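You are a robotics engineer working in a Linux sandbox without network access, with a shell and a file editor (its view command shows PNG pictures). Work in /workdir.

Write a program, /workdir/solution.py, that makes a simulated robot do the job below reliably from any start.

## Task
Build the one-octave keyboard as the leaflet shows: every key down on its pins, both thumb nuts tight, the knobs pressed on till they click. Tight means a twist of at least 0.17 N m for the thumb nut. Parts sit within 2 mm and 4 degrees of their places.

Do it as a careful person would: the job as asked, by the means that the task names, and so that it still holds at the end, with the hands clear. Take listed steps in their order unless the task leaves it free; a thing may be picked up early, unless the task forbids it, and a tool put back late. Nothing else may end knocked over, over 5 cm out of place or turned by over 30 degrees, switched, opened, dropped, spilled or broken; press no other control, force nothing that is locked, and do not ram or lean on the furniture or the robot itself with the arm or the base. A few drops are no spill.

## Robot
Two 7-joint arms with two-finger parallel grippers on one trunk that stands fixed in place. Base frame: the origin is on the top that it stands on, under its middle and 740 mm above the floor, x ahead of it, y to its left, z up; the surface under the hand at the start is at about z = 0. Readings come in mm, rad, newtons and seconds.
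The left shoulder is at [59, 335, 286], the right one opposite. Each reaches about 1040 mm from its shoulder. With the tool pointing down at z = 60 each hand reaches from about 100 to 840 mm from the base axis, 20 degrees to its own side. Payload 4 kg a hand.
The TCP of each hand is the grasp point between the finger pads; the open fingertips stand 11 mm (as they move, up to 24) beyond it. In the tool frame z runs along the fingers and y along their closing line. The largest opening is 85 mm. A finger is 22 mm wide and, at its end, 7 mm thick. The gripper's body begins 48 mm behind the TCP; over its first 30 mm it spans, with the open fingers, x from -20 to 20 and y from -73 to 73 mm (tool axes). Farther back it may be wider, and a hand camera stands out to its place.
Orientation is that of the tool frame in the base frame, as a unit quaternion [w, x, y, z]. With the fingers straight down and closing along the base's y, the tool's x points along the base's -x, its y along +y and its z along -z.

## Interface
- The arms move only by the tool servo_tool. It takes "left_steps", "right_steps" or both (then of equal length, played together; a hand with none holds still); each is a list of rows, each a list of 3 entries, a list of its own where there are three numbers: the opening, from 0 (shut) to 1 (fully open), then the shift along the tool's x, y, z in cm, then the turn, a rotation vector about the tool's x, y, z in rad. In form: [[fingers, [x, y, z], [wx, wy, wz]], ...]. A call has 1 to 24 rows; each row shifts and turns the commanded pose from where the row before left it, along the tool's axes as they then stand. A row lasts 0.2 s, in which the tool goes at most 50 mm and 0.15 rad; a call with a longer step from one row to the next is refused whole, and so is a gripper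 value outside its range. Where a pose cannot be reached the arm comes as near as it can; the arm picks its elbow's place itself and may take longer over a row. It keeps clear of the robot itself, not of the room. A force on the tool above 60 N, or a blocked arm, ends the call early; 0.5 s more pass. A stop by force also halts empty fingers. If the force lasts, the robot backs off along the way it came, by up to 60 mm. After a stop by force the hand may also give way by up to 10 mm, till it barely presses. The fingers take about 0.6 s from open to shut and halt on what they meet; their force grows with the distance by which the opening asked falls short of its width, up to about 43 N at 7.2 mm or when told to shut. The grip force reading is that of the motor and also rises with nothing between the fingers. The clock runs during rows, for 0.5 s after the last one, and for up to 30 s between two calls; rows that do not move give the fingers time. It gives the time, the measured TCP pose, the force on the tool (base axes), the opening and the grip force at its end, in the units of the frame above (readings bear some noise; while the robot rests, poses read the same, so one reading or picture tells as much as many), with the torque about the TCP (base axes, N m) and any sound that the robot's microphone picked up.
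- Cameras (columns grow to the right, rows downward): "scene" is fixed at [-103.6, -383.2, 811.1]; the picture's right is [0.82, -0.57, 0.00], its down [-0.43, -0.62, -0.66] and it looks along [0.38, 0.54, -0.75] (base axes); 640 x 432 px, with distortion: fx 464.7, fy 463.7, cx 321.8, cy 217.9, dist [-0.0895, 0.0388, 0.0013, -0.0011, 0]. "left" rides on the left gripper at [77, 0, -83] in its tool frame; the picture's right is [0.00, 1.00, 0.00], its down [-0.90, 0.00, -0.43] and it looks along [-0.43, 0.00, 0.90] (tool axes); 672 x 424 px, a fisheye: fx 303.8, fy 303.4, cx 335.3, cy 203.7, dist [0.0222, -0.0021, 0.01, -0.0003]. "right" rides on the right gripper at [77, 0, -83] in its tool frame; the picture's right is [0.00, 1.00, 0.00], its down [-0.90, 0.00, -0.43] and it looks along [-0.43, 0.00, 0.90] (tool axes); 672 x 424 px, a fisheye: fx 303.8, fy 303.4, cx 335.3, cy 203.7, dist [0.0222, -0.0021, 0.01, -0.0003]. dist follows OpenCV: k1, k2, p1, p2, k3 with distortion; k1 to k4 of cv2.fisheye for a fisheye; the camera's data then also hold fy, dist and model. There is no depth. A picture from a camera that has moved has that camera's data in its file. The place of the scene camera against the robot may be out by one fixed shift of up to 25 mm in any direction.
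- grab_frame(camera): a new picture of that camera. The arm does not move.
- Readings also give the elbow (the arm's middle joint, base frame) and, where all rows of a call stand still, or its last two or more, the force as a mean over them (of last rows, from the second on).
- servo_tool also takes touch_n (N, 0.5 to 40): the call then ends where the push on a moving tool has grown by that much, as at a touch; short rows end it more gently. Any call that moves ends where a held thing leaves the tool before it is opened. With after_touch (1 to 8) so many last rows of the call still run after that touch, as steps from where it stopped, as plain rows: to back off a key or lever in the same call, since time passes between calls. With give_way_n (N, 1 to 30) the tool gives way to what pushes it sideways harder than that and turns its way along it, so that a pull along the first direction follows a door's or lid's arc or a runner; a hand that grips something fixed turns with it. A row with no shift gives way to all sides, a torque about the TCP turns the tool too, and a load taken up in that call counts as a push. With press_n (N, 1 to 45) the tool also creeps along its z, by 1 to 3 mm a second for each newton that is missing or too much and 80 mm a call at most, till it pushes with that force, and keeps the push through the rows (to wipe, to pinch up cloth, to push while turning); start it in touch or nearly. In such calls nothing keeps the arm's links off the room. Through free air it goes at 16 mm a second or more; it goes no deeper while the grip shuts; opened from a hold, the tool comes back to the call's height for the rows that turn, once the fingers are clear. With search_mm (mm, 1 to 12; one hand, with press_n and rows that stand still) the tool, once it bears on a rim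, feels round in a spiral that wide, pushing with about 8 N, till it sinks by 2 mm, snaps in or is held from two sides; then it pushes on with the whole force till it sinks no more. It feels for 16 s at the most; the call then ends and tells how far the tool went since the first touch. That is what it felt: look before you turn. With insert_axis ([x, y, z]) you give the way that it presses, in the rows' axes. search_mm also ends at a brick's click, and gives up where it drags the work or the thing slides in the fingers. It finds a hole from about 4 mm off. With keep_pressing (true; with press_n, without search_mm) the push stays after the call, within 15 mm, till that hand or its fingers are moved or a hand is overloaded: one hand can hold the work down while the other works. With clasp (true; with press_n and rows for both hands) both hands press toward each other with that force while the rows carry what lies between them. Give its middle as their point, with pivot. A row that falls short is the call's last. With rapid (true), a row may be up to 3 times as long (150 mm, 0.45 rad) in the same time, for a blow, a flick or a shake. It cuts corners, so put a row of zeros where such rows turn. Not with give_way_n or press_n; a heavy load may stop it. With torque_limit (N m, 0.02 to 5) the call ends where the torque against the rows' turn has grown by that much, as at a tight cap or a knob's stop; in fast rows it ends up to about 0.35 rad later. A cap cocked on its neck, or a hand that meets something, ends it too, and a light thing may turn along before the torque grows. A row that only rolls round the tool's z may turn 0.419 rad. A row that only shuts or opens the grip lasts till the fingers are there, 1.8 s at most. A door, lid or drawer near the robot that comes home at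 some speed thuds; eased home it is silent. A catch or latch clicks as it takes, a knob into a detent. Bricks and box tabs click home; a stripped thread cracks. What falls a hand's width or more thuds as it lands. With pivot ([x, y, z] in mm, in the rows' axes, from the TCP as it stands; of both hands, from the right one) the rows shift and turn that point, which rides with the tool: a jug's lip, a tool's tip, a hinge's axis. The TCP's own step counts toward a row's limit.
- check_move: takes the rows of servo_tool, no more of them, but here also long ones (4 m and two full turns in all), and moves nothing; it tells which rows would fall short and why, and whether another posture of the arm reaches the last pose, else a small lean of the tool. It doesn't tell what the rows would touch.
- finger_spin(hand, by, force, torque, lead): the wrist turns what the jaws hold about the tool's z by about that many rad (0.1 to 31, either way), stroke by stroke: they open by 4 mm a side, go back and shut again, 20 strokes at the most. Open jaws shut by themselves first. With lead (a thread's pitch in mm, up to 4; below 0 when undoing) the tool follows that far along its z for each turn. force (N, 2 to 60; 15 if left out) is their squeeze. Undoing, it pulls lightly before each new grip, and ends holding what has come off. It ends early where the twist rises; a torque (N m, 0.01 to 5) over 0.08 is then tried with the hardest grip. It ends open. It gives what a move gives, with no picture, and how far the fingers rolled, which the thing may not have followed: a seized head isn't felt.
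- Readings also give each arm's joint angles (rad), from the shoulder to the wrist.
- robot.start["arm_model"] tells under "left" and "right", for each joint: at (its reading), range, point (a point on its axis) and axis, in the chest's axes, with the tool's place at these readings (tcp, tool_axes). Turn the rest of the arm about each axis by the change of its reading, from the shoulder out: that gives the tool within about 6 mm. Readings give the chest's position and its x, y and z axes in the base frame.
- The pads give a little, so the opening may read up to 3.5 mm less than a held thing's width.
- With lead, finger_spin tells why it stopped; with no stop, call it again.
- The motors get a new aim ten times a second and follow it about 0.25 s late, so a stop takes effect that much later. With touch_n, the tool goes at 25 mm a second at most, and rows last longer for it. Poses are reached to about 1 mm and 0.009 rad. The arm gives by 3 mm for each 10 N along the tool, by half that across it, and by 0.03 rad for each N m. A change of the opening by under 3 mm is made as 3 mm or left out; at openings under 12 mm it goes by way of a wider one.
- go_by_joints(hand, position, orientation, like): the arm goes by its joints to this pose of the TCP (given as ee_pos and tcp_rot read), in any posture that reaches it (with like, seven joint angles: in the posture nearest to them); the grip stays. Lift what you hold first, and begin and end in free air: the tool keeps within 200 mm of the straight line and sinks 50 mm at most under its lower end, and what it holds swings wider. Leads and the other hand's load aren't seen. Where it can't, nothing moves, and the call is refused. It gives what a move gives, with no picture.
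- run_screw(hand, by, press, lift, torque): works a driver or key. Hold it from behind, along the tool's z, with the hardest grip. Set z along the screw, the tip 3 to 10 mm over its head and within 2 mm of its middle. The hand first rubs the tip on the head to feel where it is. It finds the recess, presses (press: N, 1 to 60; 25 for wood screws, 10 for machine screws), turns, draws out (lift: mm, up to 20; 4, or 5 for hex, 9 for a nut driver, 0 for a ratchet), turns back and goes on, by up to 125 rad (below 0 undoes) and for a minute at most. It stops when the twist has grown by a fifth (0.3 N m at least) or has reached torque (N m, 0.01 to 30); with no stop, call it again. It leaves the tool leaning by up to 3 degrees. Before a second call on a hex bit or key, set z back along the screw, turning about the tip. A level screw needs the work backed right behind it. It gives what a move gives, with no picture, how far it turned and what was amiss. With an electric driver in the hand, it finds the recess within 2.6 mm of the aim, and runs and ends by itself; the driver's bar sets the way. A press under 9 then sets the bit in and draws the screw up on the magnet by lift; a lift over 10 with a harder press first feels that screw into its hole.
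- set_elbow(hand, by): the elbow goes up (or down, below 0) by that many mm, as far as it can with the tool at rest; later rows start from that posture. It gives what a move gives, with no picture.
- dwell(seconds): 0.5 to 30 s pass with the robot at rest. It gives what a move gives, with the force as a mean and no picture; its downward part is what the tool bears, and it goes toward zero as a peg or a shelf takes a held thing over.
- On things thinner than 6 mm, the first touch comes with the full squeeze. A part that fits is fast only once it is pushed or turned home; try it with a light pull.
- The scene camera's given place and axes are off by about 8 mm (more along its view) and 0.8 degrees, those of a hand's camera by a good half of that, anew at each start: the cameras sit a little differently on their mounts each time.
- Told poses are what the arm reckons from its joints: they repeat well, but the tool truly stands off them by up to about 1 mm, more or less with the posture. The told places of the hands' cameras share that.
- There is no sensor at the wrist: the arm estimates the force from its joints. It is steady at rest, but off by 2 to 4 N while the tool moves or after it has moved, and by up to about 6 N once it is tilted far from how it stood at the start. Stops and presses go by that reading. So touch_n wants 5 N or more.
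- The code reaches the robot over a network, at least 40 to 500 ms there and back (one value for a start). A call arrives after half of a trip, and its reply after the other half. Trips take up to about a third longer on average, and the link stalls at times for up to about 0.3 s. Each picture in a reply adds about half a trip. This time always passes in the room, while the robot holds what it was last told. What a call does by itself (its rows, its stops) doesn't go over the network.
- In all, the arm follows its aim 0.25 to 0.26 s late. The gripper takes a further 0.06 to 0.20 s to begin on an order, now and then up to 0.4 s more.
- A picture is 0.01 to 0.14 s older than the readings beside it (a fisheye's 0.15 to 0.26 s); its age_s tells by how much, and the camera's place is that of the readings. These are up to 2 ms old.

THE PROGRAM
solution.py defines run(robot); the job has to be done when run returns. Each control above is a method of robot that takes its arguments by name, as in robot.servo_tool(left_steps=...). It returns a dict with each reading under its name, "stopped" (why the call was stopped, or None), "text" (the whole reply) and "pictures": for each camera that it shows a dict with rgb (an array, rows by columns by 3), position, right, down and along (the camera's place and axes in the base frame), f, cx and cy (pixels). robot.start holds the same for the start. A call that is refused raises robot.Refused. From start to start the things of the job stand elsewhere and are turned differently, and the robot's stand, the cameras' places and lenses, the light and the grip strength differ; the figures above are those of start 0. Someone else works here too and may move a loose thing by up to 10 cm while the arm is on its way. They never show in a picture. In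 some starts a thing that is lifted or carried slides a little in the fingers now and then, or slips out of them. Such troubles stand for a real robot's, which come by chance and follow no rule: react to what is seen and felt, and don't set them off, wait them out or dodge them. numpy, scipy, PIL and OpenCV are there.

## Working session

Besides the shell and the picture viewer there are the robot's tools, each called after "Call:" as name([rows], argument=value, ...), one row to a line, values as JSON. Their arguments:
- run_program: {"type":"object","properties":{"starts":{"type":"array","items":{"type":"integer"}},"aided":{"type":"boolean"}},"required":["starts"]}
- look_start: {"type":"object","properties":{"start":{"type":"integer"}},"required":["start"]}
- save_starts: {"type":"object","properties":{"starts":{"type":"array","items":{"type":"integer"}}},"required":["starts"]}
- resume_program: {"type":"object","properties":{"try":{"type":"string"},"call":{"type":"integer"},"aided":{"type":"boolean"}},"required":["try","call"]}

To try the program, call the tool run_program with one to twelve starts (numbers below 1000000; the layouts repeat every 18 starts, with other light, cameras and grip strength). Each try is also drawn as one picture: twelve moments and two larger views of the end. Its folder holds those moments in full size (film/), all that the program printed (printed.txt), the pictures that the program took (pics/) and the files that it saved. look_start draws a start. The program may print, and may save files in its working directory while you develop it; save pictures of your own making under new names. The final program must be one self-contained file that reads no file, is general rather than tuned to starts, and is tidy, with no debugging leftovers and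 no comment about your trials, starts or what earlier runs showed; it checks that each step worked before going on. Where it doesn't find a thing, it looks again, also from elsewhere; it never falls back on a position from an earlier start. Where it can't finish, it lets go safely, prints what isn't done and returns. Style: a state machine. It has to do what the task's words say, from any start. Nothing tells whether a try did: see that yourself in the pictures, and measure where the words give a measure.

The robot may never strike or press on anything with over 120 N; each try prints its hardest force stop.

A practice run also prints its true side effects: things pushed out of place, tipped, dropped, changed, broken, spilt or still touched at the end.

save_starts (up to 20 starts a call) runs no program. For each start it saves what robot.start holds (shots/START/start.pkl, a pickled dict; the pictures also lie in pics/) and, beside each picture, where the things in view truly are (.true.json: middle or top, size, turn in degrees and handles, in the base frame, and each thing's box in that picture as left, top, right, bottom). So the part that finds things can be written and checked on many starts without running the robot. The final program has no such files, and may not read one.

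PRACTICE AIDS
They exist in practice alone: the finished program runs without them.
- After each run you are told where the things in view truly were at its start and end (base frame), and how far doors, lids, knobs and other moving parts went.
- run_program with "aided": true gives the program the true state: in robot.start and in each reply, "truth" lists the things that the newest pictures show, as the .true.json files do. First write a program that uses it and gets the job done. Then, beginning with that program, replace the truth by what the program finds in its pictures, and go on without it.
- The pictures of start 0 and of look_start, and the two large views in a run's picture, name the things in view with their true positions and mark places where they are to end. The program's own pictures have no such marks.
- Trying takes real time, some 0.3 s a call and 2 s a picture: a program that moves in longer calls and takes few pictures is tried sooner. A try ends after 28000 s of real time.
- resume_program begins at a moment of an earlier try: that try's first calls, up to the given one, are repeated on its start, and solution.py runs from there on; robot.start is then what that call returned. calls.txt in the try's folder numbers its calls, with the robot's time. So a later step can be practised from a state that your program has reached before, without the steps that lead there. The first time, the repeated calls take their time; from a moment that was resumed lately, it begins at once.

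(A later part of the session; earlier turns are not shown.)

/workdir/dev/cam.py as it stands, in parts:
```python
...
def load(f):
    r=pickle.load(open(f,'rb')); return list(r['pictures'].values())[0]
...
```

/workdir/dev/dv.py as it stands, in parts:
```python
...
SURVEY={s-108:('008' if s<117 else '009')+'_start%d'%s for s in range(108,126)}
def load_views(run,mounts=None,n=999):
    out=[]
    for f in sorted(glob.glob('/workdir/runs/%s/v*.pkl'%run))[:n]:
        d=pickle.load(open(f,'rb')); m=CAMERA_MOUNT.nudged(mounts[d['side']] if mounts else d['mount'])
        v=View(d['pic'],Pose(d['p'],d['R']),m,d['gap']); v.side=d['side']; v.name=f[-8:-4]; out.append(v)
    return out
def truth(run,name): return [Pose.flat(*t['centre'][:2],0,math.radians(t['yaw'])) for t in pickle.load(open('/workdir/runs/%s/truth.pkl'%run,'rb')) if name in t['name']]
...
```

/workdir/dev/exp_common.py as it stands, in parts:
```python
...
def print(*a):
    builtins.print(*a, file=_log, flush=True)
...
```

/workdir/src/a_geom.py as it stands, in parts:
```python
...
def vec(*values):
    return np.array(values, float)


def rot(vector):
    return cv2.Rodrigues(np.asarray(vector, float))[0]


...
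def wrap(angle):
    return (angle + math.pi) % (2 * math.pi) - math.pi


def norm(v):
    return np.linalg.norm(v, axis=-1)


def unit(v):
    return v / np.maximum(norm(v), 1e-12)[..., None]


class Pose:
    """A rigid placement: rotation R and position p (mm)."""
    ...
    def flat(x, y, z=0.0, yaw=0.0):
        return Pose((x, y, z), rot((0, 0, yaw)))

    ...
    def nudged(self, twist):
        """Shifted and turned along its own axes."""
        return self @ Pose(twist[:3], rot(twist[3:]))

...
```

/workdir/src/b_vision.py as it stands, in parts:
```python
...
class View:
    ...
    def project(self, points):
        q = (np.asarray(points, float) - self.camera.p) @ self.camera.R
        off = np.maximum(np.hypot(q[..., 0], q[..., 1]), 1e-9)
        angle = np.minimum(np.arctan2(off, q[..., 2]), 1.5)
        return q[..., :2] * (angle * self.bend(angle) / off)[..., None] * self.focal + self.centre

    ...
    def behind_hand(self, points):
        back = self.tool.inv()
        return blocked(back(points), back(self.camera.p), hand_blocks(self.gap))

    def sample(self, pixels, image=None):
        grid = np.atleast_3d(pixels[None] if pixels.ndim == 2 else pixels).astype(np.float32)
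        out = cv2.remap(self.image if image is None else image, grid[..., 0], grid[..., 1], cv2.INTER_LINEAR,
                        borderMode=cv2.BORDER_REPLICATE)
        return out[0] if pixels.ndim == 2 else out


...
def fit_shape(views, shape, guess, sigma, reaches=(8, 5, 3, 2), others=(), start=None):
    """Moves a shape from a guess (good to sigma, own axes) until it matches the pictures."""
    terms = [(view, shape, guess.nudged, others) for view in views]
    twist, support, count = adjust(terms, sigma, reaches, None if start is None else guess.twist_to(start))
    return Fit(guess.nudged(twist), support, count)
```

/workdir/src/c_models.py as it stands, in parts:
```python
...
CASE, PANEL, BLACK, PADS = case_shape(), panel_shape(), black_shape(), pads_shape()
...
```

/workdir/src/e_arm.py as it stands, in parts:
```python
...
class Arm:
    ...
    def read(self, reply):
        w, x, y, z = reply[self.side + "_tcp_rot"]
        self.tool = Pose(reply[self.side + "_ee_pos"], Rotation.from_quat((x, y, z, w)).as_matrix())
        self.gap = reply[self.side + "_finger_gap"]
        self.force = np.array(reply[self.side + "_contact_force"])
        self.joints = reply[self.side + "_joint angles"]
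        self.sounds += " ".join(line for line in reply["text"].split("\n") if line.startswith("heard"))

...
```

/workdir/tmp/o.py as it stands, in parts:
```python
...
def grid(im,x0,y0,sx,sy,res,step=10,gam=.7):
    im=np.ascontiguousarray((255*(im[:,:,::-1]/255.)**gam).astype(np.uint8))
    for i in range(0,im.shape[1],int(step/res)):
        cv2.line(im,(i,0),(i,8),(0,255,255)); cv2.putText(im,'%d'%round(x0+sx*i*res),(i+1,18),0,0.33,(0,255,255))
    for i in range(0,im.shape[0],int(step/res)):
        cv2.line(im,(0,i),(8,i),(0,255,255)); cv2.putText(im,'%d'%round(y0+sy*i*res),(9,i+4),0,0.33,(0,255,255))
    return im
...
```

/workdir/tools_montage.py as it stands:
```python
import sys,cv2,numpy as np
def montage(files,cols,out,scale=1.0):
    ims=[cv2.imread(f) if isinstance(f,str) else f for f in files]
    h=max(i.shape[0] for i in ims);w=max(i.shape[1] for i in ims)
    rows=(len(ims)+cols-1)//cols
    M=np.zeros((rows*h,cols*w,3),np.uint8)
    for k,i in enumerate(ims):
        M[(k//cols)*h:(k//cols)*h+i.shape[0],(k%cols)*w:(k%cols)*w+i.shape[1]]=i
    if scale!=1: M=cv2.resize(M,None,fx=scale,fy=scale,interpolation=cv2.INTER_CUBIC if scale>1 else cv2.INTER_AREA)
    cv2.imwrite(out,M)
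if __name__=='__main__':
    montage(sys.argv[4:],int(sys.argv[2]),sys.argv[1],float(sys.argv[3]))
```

View /workdir/tmp/a.png

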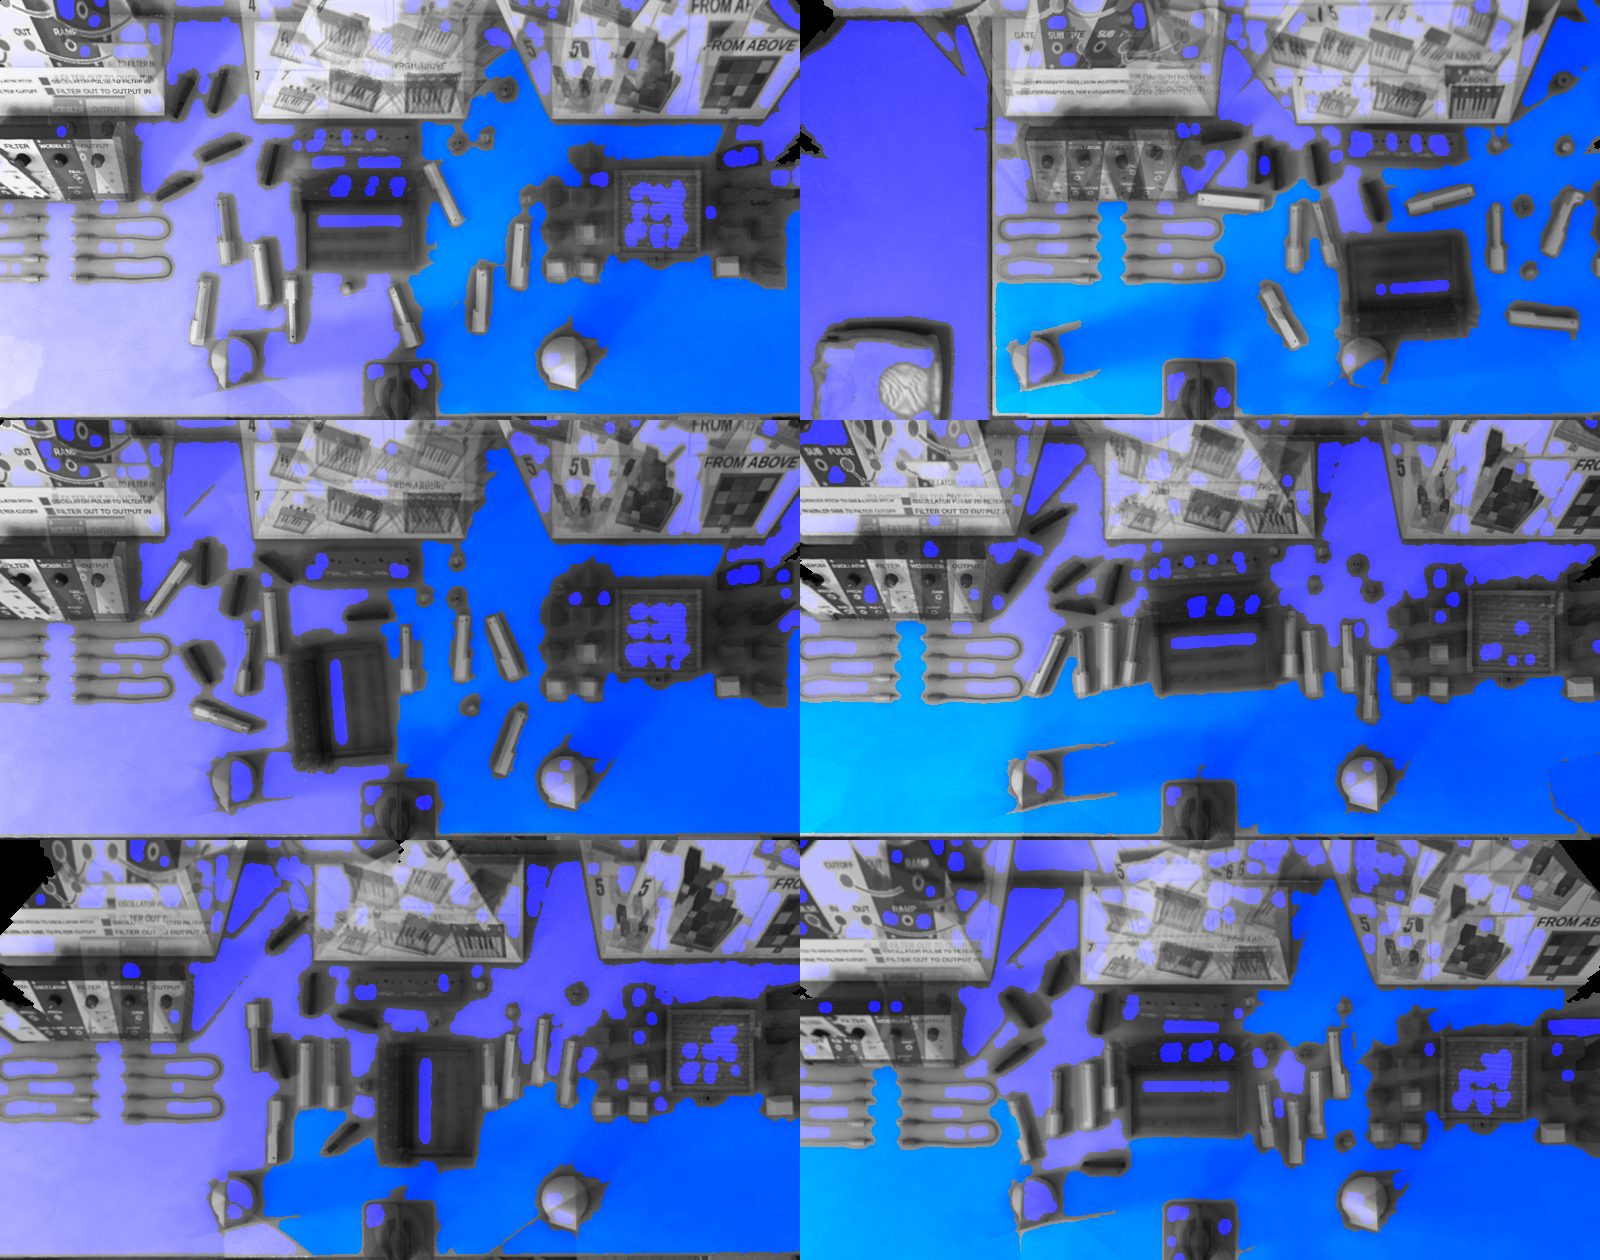

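```bash
cd /workdir; cat > src/f_find.py <<'E'


# ---------------------------------------------------------------- finding things on the table

CELL = 2.0


def ramp(value, start, end):
    return np.clip((value - start) / (end - start), 0, 1)


def disc(width):
    cells = 2 * round(width / CELL / 2) + 1
    return cv2.getStructuringElement(cv2.MORPH_ELLIPSE, (cells, cells))


def rectangle(x0, y0, x1, y1):
    return np.array([(x0, y0), (x1, y0), (x1, y1), (x0, y1)], float)


def circle(radius):
    angles = np.arange(24) * math.pi / 12
    return radius * np.c_[np.cos(angles), np.sin(angles)]


# How much a spot looks like a colour, from how much redder, bluer and brighter it is than the table.
COLOURS = {
    "white": lambda r, b, l: ramp(l, 0.12, 0.4) * ramp(np.hypot(r, b), 0.5, 0.3),
    "black": lambda r, b, l: ramp(l, -0.3, -0.7) * ramp(np.hypot(r, b), 0.4, 0.2),
    "green": lambda r, b, l: ramp(r, -0.08, -0.22) * ramp(b, 0.3, 0.1),
    "red": lambda r, b, l: ramp(r, 0.3, 0.6) * ramp(b, -0.5, -0.3),
    "yellow": lambda r, b, l: ramp(b, -0.3, -0.7) * ramp(r, 0.65, 0.45),
    "orange": lambda r, b, l: ramp(r, 0.15, 0.45) * ramp(b, 0.0, -0.3),
}


class TopView:
    """Pictures laid over each other as if seen from straight above."""

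    def __init__(self, views, low, high):
        self.views, self.low = views, vec(*low)
        self.grid = np.stack(np.meshgrid(np.arange(low[0], high[0], CELL), np.arange(low[1], high[1], CELL)), -1)
        self.layers = {}
        self.table = self.table_tones()

    def fused(self, z):
        """The tones of whatever lies at this height, and where the pictures show any."""
        if z not in self.layers:
            points = np.dstack([self.grid, np.full(self.grid.shape[:2], z)])
            total, weights = 0, 1e-9
            for view in self.views:
                tones = view.sample(view.project(points), view.tones)
                weight = (tones[..., 3:] * unit(points - view.camera.p)[..., 2:] ** 6).astype(np.float32)
                total, weights = total + weight * tones[..., :3], weights + weight
            self.layers[z] = total / weights, weights[..., 0] > 0.03
        return self.layers[z]

    def table_tones(self):
        """The tones of the bare table, spread from its large even patches."""
        tones, seen = self.fused(0)
        rough = cv2.morphologyEx(cv2.GaussianBlur(tones, (0, 0), 1), cv2.MORPH_GRADIENT, disc(6)).max(2)
        even = seen & (rough < 0.12) & (norm(tones[..., :2] - (0.08, -0.36)) < 0.25)
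        even = cv2.morphologyEx(even.astype(np.uint8), cv2.MORPH_OPEN, disc(16))
        _, labels, stats, _ = cv2.connectedComponentsWithStats(even)
        bare = even * (stats[:, cv2.CC_STAT_AREA] * CELL ** 2 > 2500)[labels]
        sums = np.dstack([tones * bare[..., None], bare]).astype(np.float32)
        small = cv2.resize(sums, None, fx=0.25, fy=0.25, interpolation=cv2.INTER_AREA)
        spread = sum(cv2.GaussianBlur(small, (0, 0), width) / width ** 2 for width in (1.5, 5, 15, 45)) + 1e-12
        return cv2.resize(spread[..., :3] / spread[..., 3:], tones.shape[1::-1])

    def colour(self, name, z):
        tones, seen = self.fused(z)
        return (COLOURS[name](*cv2.split(tones - self.table)) * seen).astype(np.float32)

    def search(self, pattern, turns, least):
        """Scores and poses of the spots that look like the pattern, best first.

        A pattern lists a colour, a height, the outlines that have it and the width of a rim that has not.
        """
        maps = [self.colour(name, z) for name, z, _, _ in pattern]
        half = int(max(norm(outline).max() + rim for _, _, outlines, rim in pattern for outline in outlines) / CELL) + 2
        best, best_yaw = np.zeros((2, *maps[0].shape), np.float32)
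        for yaw in np.arange(turns) * 2 * math.pi / turns:
            score = 0
            for layer, (_, _, outlines, rim) in zip(maps, pattern):
                fine = np.zeros((4 * (2 * half + 1),) * 2, np.uint8)
                for outline in outlines:
                    corners = 4 * (outline @ rot((0, 0, yaw))[:2, :2].T / CELL + half) + 1.5
                    cv2.fillPoly(fine, [np.round(corners * 16).astype(np.int32)], 255, shift=4)
                inside = cv2.resize(fine, None, fx=0.25, fy=0.25, interpolation=cv2.INTER_AREA) / np.float32(255)
                around = cv2.dilate(inside, disc(2 * rim)) - inside
                score += cv2.filter2D(layer, -1, inside / inside.sum() - around / around.sum(),
                                      borderType=cv2.BORDER_CONSTANT) / len(pattern)
            best_yaw[score > best] = yaw
            best = np.maximum(best, score)
        peaks = (best == cv2.dilate(best, disc(20))) & (best > least)
        found = [(score, Pose.flat(*place, 0, yaw))
                 for score, place, yaw in zip(best[peaks], self.grid[peaks], best_yaw[peaks])]
        return sorted(found, key=lambda hit: -hit[0])
E
cat > tmp/t2.py <<'E'
exec(open('dev/dv.py').read())
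M=pickle.load(open('tmp/mounts18.pkl','rb'))
P=dict(white=([('white',16,[np.array([(-11.4,-64),(11.4,-64),(11.4,-19),(8,-19),(8,64),(-8,64),(-8,-19),(-11.4,-19)])],8)],120),
 black=([('black',16,[rectangle(-5.3,-40,5.3,40)],12)],72),
 panel=([('green',23,[rectangle(-111,-29,111,29)],12)],120),
 nut=([('yellow',16,[circle(11.8)],8)],1),
 knob=([('white',16,[circle(6.5)],6),('orange',16,[circle(11)],8)],1),
 case=([('red',16,[rectangle(-94,a,94,b) for a,b in ((-70,-50),(-30,-14),(26,46))],12),('green',16,[rectangle(-94,a,94,b) for a,b in ((-83,-70),(-50,-30),(-14,26))],12),('black',40,[rectangle(-94,49,94,83)],12)],120))
for L in map(int,sys.argv[1:]):
    vs=load_views(SURVEY[L],M[L]); t0=time.time()
    T=TopView(vs,(-60,-800),(780,800))
    print('layout',L)
    for k,(pat,turns) in P.items():
        hits=T.search(pat,turns,0.15); tr=truth(SURVEY[L],k)
        n=dict(white=8,black=5,panel=1,nut=2,knob=3,case=1)[k]
        print('  ',k,' '.join('%.2f%s'%(s,'*' if any(norm(p.p-t.p)<8 for t in tr) else '') for s,p in hits[:n+3]),'| missed',[t.p[:2] for t in tr if not any(norm(p.p-t.p)<8 for s,p in hits[:n+3])])
    print('   t',time.time()-t0)
E
(python tmp/t2.py 0 1 2 3 4 5 6 7 8 > tmp/o1 &  python tmp/t2.py 9 10 11 12 13 14 15 16 17 > tmp/o2; wait); cat tmp/o1 tmp/o2 | sed 's/| missed \[\]//' | tr -d '\n' | sed 's/layout/\nlayout/g; s/   */ /g'
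```

```text
layout 0 white 0.84* 0.78* 0.73* 0.72* 0.70* 0.69* 0.68* 0.68* 0.65 0.58 0.56 black 0.76* 0.73 0.69 0.68 0.61 0.61 0.60 0.59 | missed [array([539., 406.]), array([347., 256.]), array([473., 219.]), array([451., 325.])] panel 0.87* 0.42 0.42 0.42 nut 0.84 0.81* 0.66 0.39 0.38 knob 0.34 0.29 0.28 0.27 0.27 0.26 case 0.65* 0.27 0.26 0.25 t 24.475897789001465
layout 1 white 0.87* 0.84* 0.82* 0.74* 0.73* 0.71* 0.70* 0.68* 0.60 0.60 0.59 black 0.79* 0.69* 0.66 0.63 0.63 0.60 0.59 0.57 | missed [array([591., 360.]), array([448., 253.]), array([579., 430.])] panel 0.87* 0.47 0.47 0.47 nut 0.84* 0.83 0.73 0.44 0.31 knob 0.55 0.52 0.48 0.29 0.27 0.27 case 0.77* 0.28 0.24 0.24 t 23.713995218276978
layout 2 white 0.87* 0.87* 0.85* 0.84* 0.77* 0.77* 0.74* 0.73* 0.60 0.47 0.47 black 0.78 0.76 0.74 0.73 0.71 0.63 0.61 0.59 | missed [array([ 374., -347.]), array([ 448., -234.]), array([ 439., -151.]), array([501., -43.]), array([ 451., -117.])] panel 0.87* 0.44 0.44 0.44 nut 0.85 0.82* 0.76 0.37 0.34 knob 0.44 0.33 0.32 0.29 0.27 0.27 case 0.77* 0.29 0.27 0.27 t 24.264822483062744
layout 3 white 0.86* 0.85* 0.84* 0.82* 0.80* 0.77* 0.73* 0.69* 0.58 0.57 0.56 black 0.74 0.71 0.70 0.68 0.62* 0.60 0.60 0.58 | missed [array([289., 397.]), array([479., 245.]), array([427., 322.]), array([489., 389.])] panel 0.91* 0.44 0.44 0.44 nut 0.85 0.82* 0.71 0.40 0.39 knob 0.57 0.52 0.46 0.30 0.29 0.28 case 0.81* 0.29 0.27 0.26 t 23.906997680664062
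layout 4 white 0.85* 0.83* 0.83* 0.82* 0.78* 0.77* 0.71* 0.69* 0.62 0.59 0.57 black 0.79 0.79 0.71 0.66 0.64 0.64 0.59 0.59 | missed [array([555., 267.]), array([470., 219.]), array([135., 231.]), array([488., 341.]), array([383., 364.])] panel 0.87* 0.47 0.47 0.34 nut 0.82 0.81* 0.74 0.43 0.42 knob 0.58 0.56 0.47 0.27 0.27 0.27 case 0.70* 0.29 0.25 0.25 t 24.66006636619568
layout 5 white 0.89* 0.85* 0.85* 0.82* 0.77* 0.77* 0.75* 0.73* 0.62 0.59 0.58 black 0.77 0.65 0.64 0.63 0.61 0.60 0.60 0.60 | missed [array([459., 123.]), array([432., 200.]), array([477., 238.]), array([626., 289.]), array([399., 315.])] panel 0.87* 0.49 0.49 0.33 nut 0.81* 0.81 0.73 0.44 0.43 knob 0.57 0.53 0.41 0.31 0.31 0.30 case 0.57* 0.29 0.25 0.21 t 23.834794759750366
layout 6 white 0.88* 0.84* 0.80* 0.79* 0.78* 0.77* 0.70* 0.66* 0.61 0.60 0.58 black 0.77 0.72 0.65 0.62 0.61 0.60 0.57 0.56* | missed [array([573., 303.]), array([447., 169.]), array([468., 366.]), array([461., 260.])] panel 0.87* 0.48 0.48 0.34 nut 0.82* 0.80 0.74 0.43 0.37 knob 0.57 0.56 0.54 0.32 0.32 0.30 case 0.71* 0.29 0.26 0.25 t 25.008697271347046
layout 7 white 0.85* 0.84* 0.83* 0.82* 0.78* 0.76* 0.69* 0.67* 0.63 0.61 0.57 black 0.76 0.72 0.71 0.68 0.68 0.65* 0.64 0.61 | missed [array([567., 311.]), array([443., 220.]), array([464., 311.]), array([514., 391.])] panel 0.90* 0.47 0.47 0.47 nut 0.84 0.83* 0.74 0.37 0.34 knob 0.53 0.52 0.50 0.31 0.27 0.27 case 0.70* 0.29 0.25 0.25 t 24.689374923706055
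layout 8 white 0.88* 0.87* 0.85* 0.83* 0.79* 0.75* 0.74* 0.69* 0.67 0.66 0.63 black 0.75 0.69 0.68 0.65 0.65 0.64 0.64 0.62 | missed [array([371., 384.]), array([427., 193.]), array([502., 249.]), array([ 54., 141.]), array([424., 270.])] panel 0.86* 0.48 0.48 0.34 nut 0.86 0.85* 0.74 0.63 0.40 knob 0.59 0.57 0.44 0.33 0.33 0.33 case 0.73* 0.29 0.27 0.21 t 25.30528163909912
layout 9 white 0.87* 0.86* 0.85* 0.83* 0.78* 0.78* 0.73* 0.65* 0.65 0.61 0.60 black 0.74* 0.67 0.65 0.65 0.64 0.63 0.59* 0.58 | missed [array([435., 144.]), array([448., 179.]), array([283., 246.])] panel 0.88* 0.46 0.46 0.46 nut 0.82 0.82* 0.75 0.39 0.38 knob 0.57 0.53 0.38 0.31 0.27 0.27 case 0.84* 0.29 0.28 0.25 t 23.842315912246704
layout 10 white 0.87* 0.86* 0.84* 0.81* 0.79* 0.77* 0.71* 0.70* 0.66 0.62 0.59 black 0.77 0.74 0.67 0.66 0.63 0.60 0.58 0.57 | missed [array([474., 124.]), array([464., 180.]), array([423., 272.]), array([332., 197.]), array([555., 307.])] panel 0.88* 0.48 0.48 0.33 nut 0.84* 0.82 0.75 0.44 0.41 knob 0.53 0.51 0.34 0.27 0.27 0.26 case 0.71* 0.29 0.25 0.25 t 24.047353744506836
layout 11 white 0.87* 0.87* 0.83* 0.81* 0.79* 0.79* 0.75* 0.74* 0.65 0.60 0.58 black 0.72 0.72* 0.69* 0.64 0.63 0.63 0.62 0.60 | missed [array([469., 175.]), array([341., 237.]), array([416., 82.])] panel 0.89* 0.46 0.46 0.46 nut 0.83 0.82* 0.74 0.40 0.38 knob 0.58 0.56 0.55 0.26 0.26 0.26 case 0.85* 0.29 0.28 0.27 t 24.06047224998474
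layout 12 white 0.86* 0.85* 0.85* 0.79* 0.73* 0.72* 0.67* 0.65* 0.62 0.61 0.58 black 0.73 0.73 0.68 0.66 0.65* 0.64* 0.63 0.61 | missed [array([430., 196.]), array([436., 359.]), array([504., 285.])] panel 0.86* 0.48 0.48 0.48 nut 0.86* 0.84 0.73 0.32 0.31 knob 0.58 0.55 0.37 0.31 0.29 0.28 case 0.75* 0.29 0.26 0.23 t 23.277198314666748
layout 13 white 0.86* 0.85* 0.83* 0.81* 0.76* 0.70* 0.70 0.69* 0.62 0.62 0.61* black 0.72 0.68 0.66 0.64 0.62 0.60 0.60 0.59 | missed [array([422., 369.]), array([567., 267.]), array([381., 188.]), array([459., 246.]), array([506., 361.])] panel 0.90* 0.47 0.47 0.47 nut 0.84* 0.82 0.74 0.45 0.44 knob 0.57 0.54 0.51 0.31 0.31 0.30 case 0.85* 0.29 0.29 0.27 t 24.526095390319824
layout 14 white 0.88* 0.87* 0.86* 0.85* 0.77* 0.72* 0.72* 0.68* 0.62 0.60 0.57 black 0.73 0.70* 0.69 0.69 0.68 0.66* 0.66 0.65 | missed [array([460., 119.]), array([435., 200.]), array([559., 288.])] panel 0.89* 0.48 0.48 0.48 nut 0.80* 0.79 0.74 0.41 0.40 knob 0.59 0.57 0.53 0.31 0.27 0.27 case 0.59* 0.51 0.29 0.25 t 22.8434579372406
layout 15 white 0.86* 0.83* 0.82* 0.81* 0.80* 0.75* 0.70* 0.67* 0.59 0.57 0.55 black 0.76 0.74 0.68 0.68 0.67 0.63 0.63 0.62 | missed [array([479., 151.]), array([550., 290.]), array([456., 236.]), array([457., 336.]), array([370., 337.])] panel 0.88* 0.47 0.47 0.47 nut 0.83 0.81* 0.73 0.39 0.38 knob 0.56 0.54 0.41 0.32 0.32 0.28 case 0.70* 0.29 0.26 0.25 t 25.085224628448486
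layout 16 white 0.88* 0.86* 0.82* 0.82* 0.81* 0.80* 0.74* 0.64* 0.60 0.59 0.57 black 0.70 0.69 0.65 0.64 0.64* 0.63 0.63 0.62 | missed [array([247., 306.]), array([513., 258.]), array([609., 305.]), array([ 80., 148.])] panel 0.88* 0.47 0.47 0.47 nut 0.85* 0.84 0.74 0.41 0.40 knob 0.57 0.53 0.52 0.33 0.32 0.29 case 0.74* 0.28 0.24 0.19 t 25.021877765655518
layout 17 white 0.88* 0.87* 0.86* 0.84* 0.78* 0.78* 0.73* 0.71* 0.62 0.60 0.59 black 0.74 0.70 0.66 0.66 0.64 0.61 0.61 0.59 | missed [array([447., 159.]), array([614., 250.]), array([516., 260.]), array([447., 349.]), array([396., 263.])] panel 0.89* 0.46 0.46 0.46 nut 0.81 0.80* 0.74 0.43 0.43 knob 0.51 0.37 0.36 0.27 0.26 0.26 case 0.83* 0.30 0.27 0.26 t 26.72160267829895
```

```bash
cd /workdir; cat > tmp/t3.py <<'E'
exec(open('dev/dv.py').read())
M=pickle.load(open('tmp/mounts18.pkl','rb'))
out=[]
for L in map(int,sys.argv[1:]):
    vs=load_views(SURVEY[L],M[L]); t0=time.time()
    T=TopView(vs,(0,-100),(700,600))
    f,_=T.fused(16); d=f-T.table
    for im in (np.exp(f[...,2])*1.3,np.exp(T.table[...,2])*1.3,128+d[...,2]*110,255*T.colour('black',16)):
        im=im.clip(0,255).astype(np.uint8); out.append(np.ascontiguousarray(cv2.merge([im,im,im]).transpose(1,0,2)[::-1,::-1]))
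montage(out,4,'tmp/a.png',1.25)
E
python tmp/t3.py 5 8 13
```

```text
(no output)
```

View /workdir/tmp/a.png

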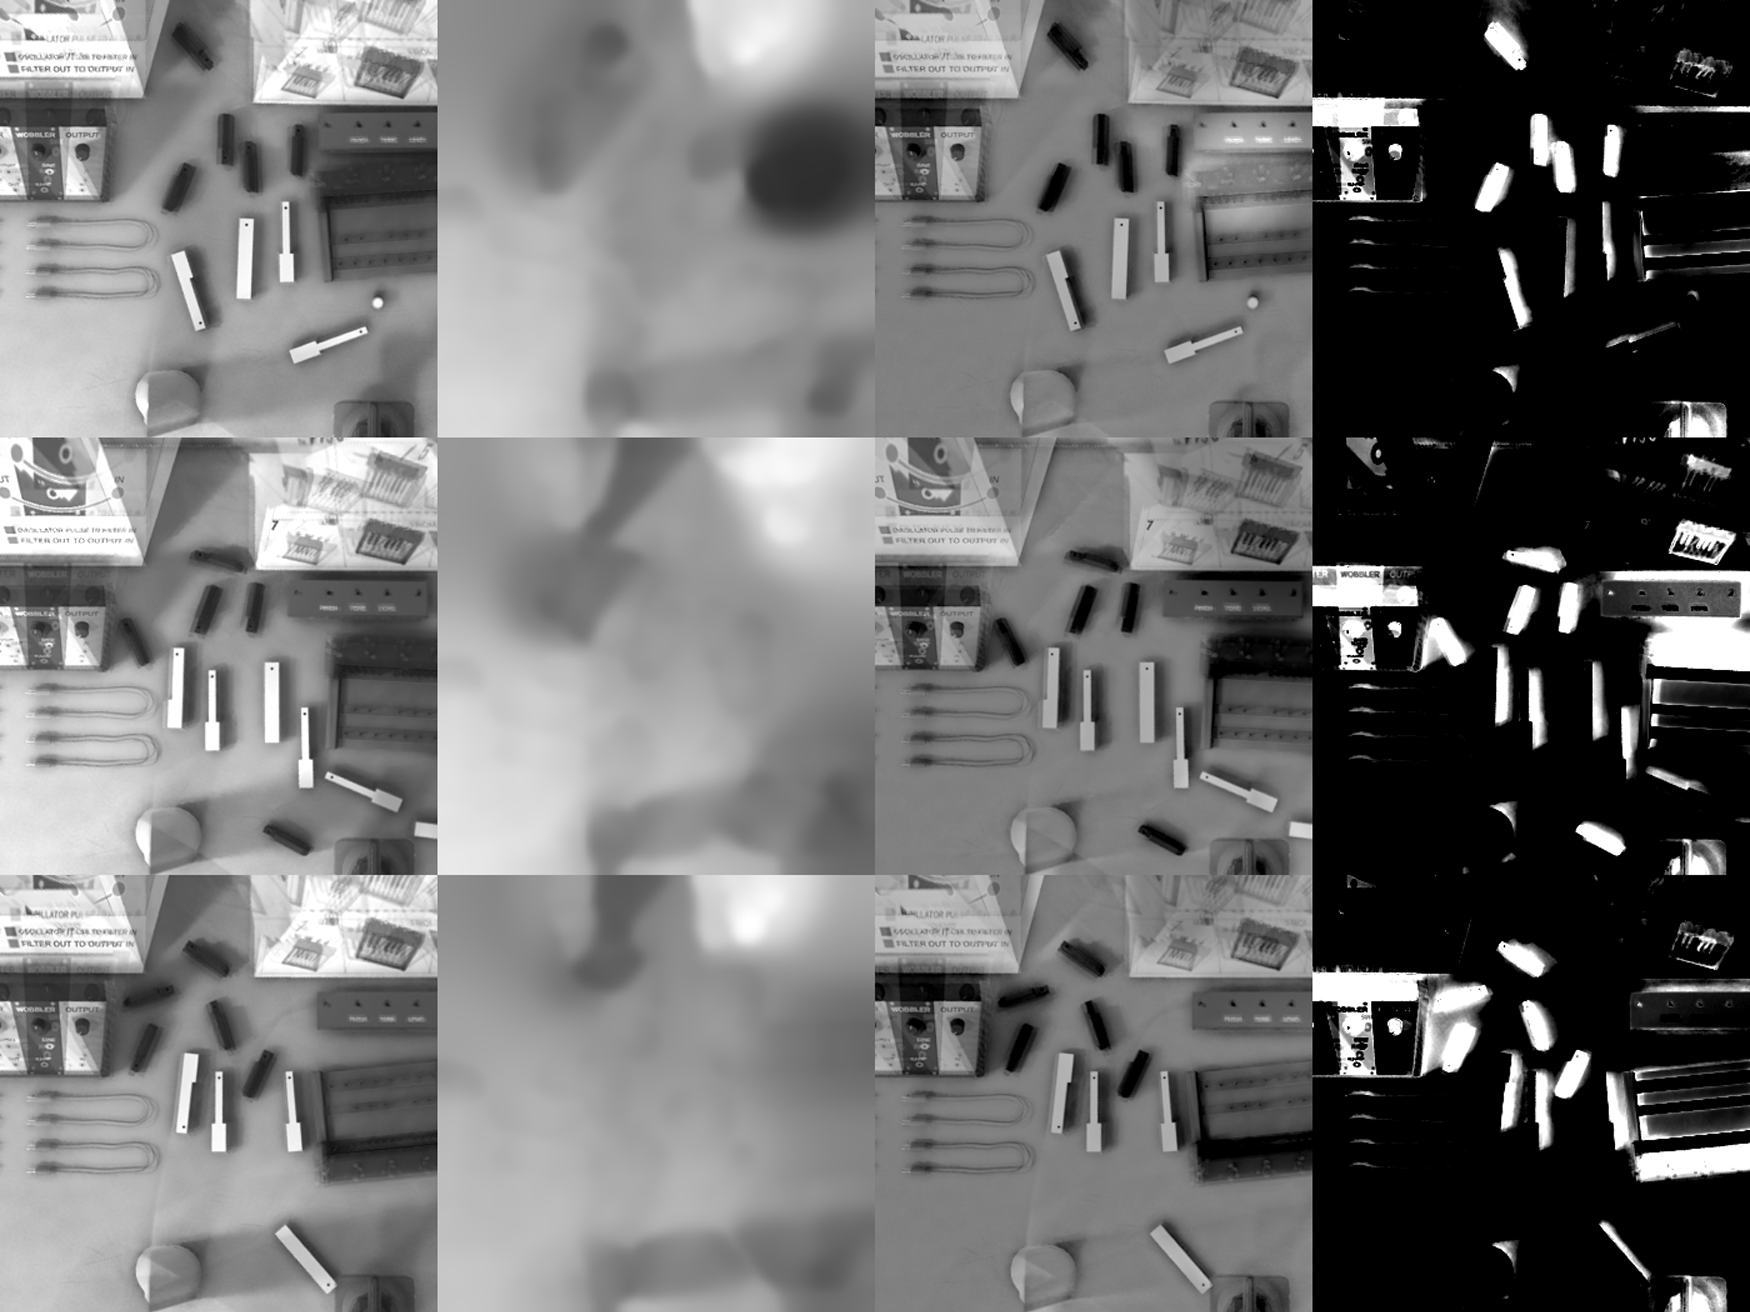

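```bash
cd /workdir; python - <<'E'
s=open('src/f_find.py').read()
s=s.replace('''        _, labels, stats, _ = cv2.connectedComponentsWithStats(even)
        bare = even * (stats[:, cv2.CC_STAT_AREA] * CELL ** 2 > 2500)[labels]
''','''        labels = cv2.connectedComponents(even)[1]
        bare = np.isin(labels, labels[cv2.erode(even, disc(48), borderValue=0) > 0])
''')
s=s.replace("ramp(l, -0.3, -0.7) * ramp(np.hypot(r, b), 0.4, 0.2)","ramp(l, -0.25, -1.2) * ramp(np.hypot(r, b), 0.4, 0.2)")
open('src/f_find.py','w').write(s)
E
cat > tmp/t2.py <<'E'
exec(open('dev/dv.py').read())
M=pickle.load(open('tmp/mounts18.pkl','rb'))
for L in map(int,sys.argv[1:]):
    vs=load_views(SURVEY[L],M[L]); t0=time.time()
    if L==0: vs=[v for v in vs if v.side=='left']
    T=TopView(vs,(-60,-800),(780,800))
    hits=T.search([('black',20,[rectangle(-7,-39,7,39)],16)],72,0.1); tr=truth(SURVEY[L],'black')
    R=[]
    for i,(s,p) in enumerate(hits[:40]):
        V=sorted(vs,key=lambda v:norm(v.camera.p-p.p))
        V=[v for v in V if v.inside(v.project(p.p),20) and not v.behind_hand(p.p[None])[0]][:5]
        if not V: continue
        F=[fit_shape(V,BLACK,p.nudged(vec(0,0,0,0,0,a)),(4,4,.5,.002,.002,.08),(6,4,3,2)) for a in(0,math.pi)]
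        F.sort(key=lambda f:-f.support); f=F[0]
        t=[t for t in tr if norm(t.p[:2]-f.pose.p[:2])<10]
        R.append((f.support,'%.2f/%.2f#%d:%.2f'%(f.support,F[1].support,i,s)+('*(%.1f,%.0f)'%(norm(t[0].p[:2]-f.pose.p[:2]),math.degrees(wrap(t[0].yaw-f.pose.yaw))) if t else '')))
    print(L,' '.join(r[1] for r in sorted(R)[::-1][:8]),'t %.0f'%(time.time()-t0))
E
(python tmp/t2.py 0 1 2 3 4 5 6 7 8 > tmp/o1 &  python tmp/t2.py 9 10 11 12 13 14 15 16 17 > tmp/o2; wait); cat tmp/o1 tmp/o2
```

```text
0 0.86/0.65#1:0.66*(0.4,-1) 0.82/0.58#4:0.59*(0.7,0) 0.81/0.59#2:0.65*(0.7,-1) 0.68/0.58#3:0.59*(0.4,0) 0.52/0.43#39:0.27 0.49/0.41#22:0.31 0.44/0.38#34:0.28 0.42/0.35#33:0.28 t 7
1 0.90/0.64#0:0.65*(0.8,-0) 0.87/0.63#4:0.52*(0.2,-0) 0.86/0.68#2:0.59*(0.7,0) 0.84/0.64#1:0.64*(0.5,-0) 0.81/0.65#3:0.58*(0.7,0) 0.54/0.51#19:0.33 0.50/0.49#21:0.32 0.44/0.44#33:0.27 t 9
2 0.78/0.62#8:0.49*(0.6,0) 0.74/0.62#12:0.42*(0.5,-1) 0.73/0.55#3:0.59*(0.6,0) 0.66/0.48#4:0.57*(0.9,-1) 0.63/0.47#6:0.53*(1.0,-0) 0.60/0.54#1:0.63 0.54/0.54#0:0.64 0.51/0.47#2:0.60 t 9
3 0.91/0.64#2:0.65*(1.2,0) 0.90/0.67#0:0.66*(0.7,0) 0.90/0.67#1:0.65*(1.1,0) 0.89/0.58#3:0.54*(0.5,0) 0.88/0.65#4:0.53*(0.8,-0) 0.45/0.45#36:0.27 0.44/0.40#31:0.27 0.43/0.35#21:0.32 t 9
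4 0.86/0.63#0:0.65*(1.0,0) 0.83/0.61#11:0.48*(0.4,-0) 0.77/0.59#4:0.53*(1.1,0) 0.75/0.56#3:0.54*(0.9,-0) 0.49/0.34#20:0.40 0.42/0.25#21:0.40 0.42/0.24#36:0.32 0.41/0.35#26:0.35 t 8
5 0.90/0.62#4:0.59*(0.5,0) 0.86/0.61#3:0.59*(0.5,-0) 0.86/0.61#1:0.62*(0.3,0) 0.82/0.60#7:0.53*(0.8,-0) 0.52/0.44#23:0.39 0.46/0.41#28:0.36 0.44/0.35#0:0.63*(4.2,-8) 0.41/0.38#32:0.32 t 9
6 0.94/0.68#2:0.64*(1.1,-0) 0.89/0.67#0:0.67*(1.0,-0) 0.85/0.66#10:0.48*(0.1,0) 0.83/0.62#1:0.66*(0.9,0) 0.81/0.60#4:0.56*(0.4,0) 0.57/0.48#21:0.37 0.47/0.46#22:0.37 0.47/0.42#29:0.34 t 9
7 0.96/0.66#0:0.65*(0.9,-1) 0.82/0.61#1:0.62*(1.0,0) 0.81/0.60#8:0.47*(1.3,0) 0.79/0.61#3:0.51*(1.7,0) 0.77/0.59#5:0.48*(1.1,0) 0.46/0.45#36:0.33 0.45/0.44#28:0.35 0.45/0.42#21:0.37 t 8
8 0.92/0.65#0:0.69*(0.3,0) 0.91/0.61#2:0.64*(0.3,-1) 0.86/0.62#5:0.51*(0.8,0) 0.83/0.63#6:0.48*(0.6,0) 0.52/0.51#8:0.45 0.45/0.44#37:0.29 0.43/0.36#24:0.36 0.43/0.32#13:0.40 t 9
9 0.93/0.63#1:0.64*(1.1,-0) 0.87/0.62#9:0.48*(0.7,0) 0.86/0.65#3:0.61*(0.7,1) 0.85/0.61#5:0.53*(0.7,-0) 0.85/0.69#0:0.65*(0.6,-0) 0.47/0.42#19:0.35 0.42/0.38#33:0.29 0.40/0.36#16:0.37 t 9
10 0.87/0.60#1:0.64*(1.0,-0) 0.81/0.58#2:0.61*(0.6,-0) 0.75/0.59#9:0.52*(0.1,-0) 0.70/0.52#5:0.58*(0.9,-0) 0.49/0.49#36:0.32 0.42/0.41#21:0.38 0.39/0.39#31:0.35 0.35/0.35#20:0.39 t 9
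11 0.78/0.62#1:0.66*(1.1,-1) 0.73/0.48#8:0.53*(0.7,0) 0.70/0.50#4:0.56*(0.8,-0) 0.56/0.44#0:0.67*(0.6,-0) 0.51/0.48#17:0.40 0.45/0.28#36:0.27 0.43/0.35#2:0.66 0.40/0.35#21:0.36 t 8
12 0.86/0.69#6:0.56*(0.8,-1) 0.78/0.55#1:0.61*(1.7,1) 0.67/0.58#4:0.58*(0.3,0) 0.66/0.50#7:0.54*(1.2,1) 0.58/0.49#3:0.60*(0.7,1) 0.45/0.45#11:0.49 0.43/0.38#16:0.44 0.43/0.25#8:0.53 t 8
13 0.92/0.63#0:0.67*(0.2,-0) 0.89/0.64#1:0.66*(0.5,-0) 0.85/0.59#2:0.54*(0.6,-0) 0.84/0.63#8:0.51*(0.4,0) 0.79/0.63#14:0.47*(0.9,0) 0.48/0.40#18:0.41 0.42/0.41#35:0.34 0.42/0.40#20:0.41 t 9
14 0.94/0.74#1:0.66*(0.7,1) 0.93/0.67#0:0.69*(0.5,-0) 0.88/0.64#4:0.56*(0.8,0) 0.88/0.62#13:0.43*(1.3,0) 0.74/0.54#3:0.56*(0.4,1) 0.53/0.49#18:0.40 0.46/0.45#20:0.39 0.44/0.36#34:0.34 t 8
15 0.82/0.54#6:0.51*(0.5,-0) 0.81/0.60#1:0.59*(0.3,0) 0.80/0.58#0:0.67*(0.6,1) 0.73/0.54#11:0.47*(0.7,-1) 0.66/0.48#2:0.58*(0.6,0) 0.43/0.39#30:0.30 0.41/0.34#14:0.43 0.36/0.33#7:0.50 t 9
16 0.86/0.64#4:0.56*(0.9,0) 0.64/0.48#6:0.54*(0.9,-0) 0.51/0.40#7:0.50*(2.2,-8) 0.47/0.22#38:0.27 0.45/0.39#1:0.61*(9.7,2) 0.44/0.34#2:0.59*(6.1,10) 0.38/0.27#14:0.41 0.36/0.29#26:0.33 t 9
17 0.91/0.67#0:0.69*(1.2,-1) 0.90/0.53#2:0.63*(1.5,0) 0.84/0.58#6:0.58*(1.1,0) 0.82/0.61#5:0.58*(1.4,-0) 0.61/0.45#1:0.69*(1.1,0) 0.50/0.48#34:0.33 0.48/0.44#21:0.40 0.47/0.44#33:0.33 t 8
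```

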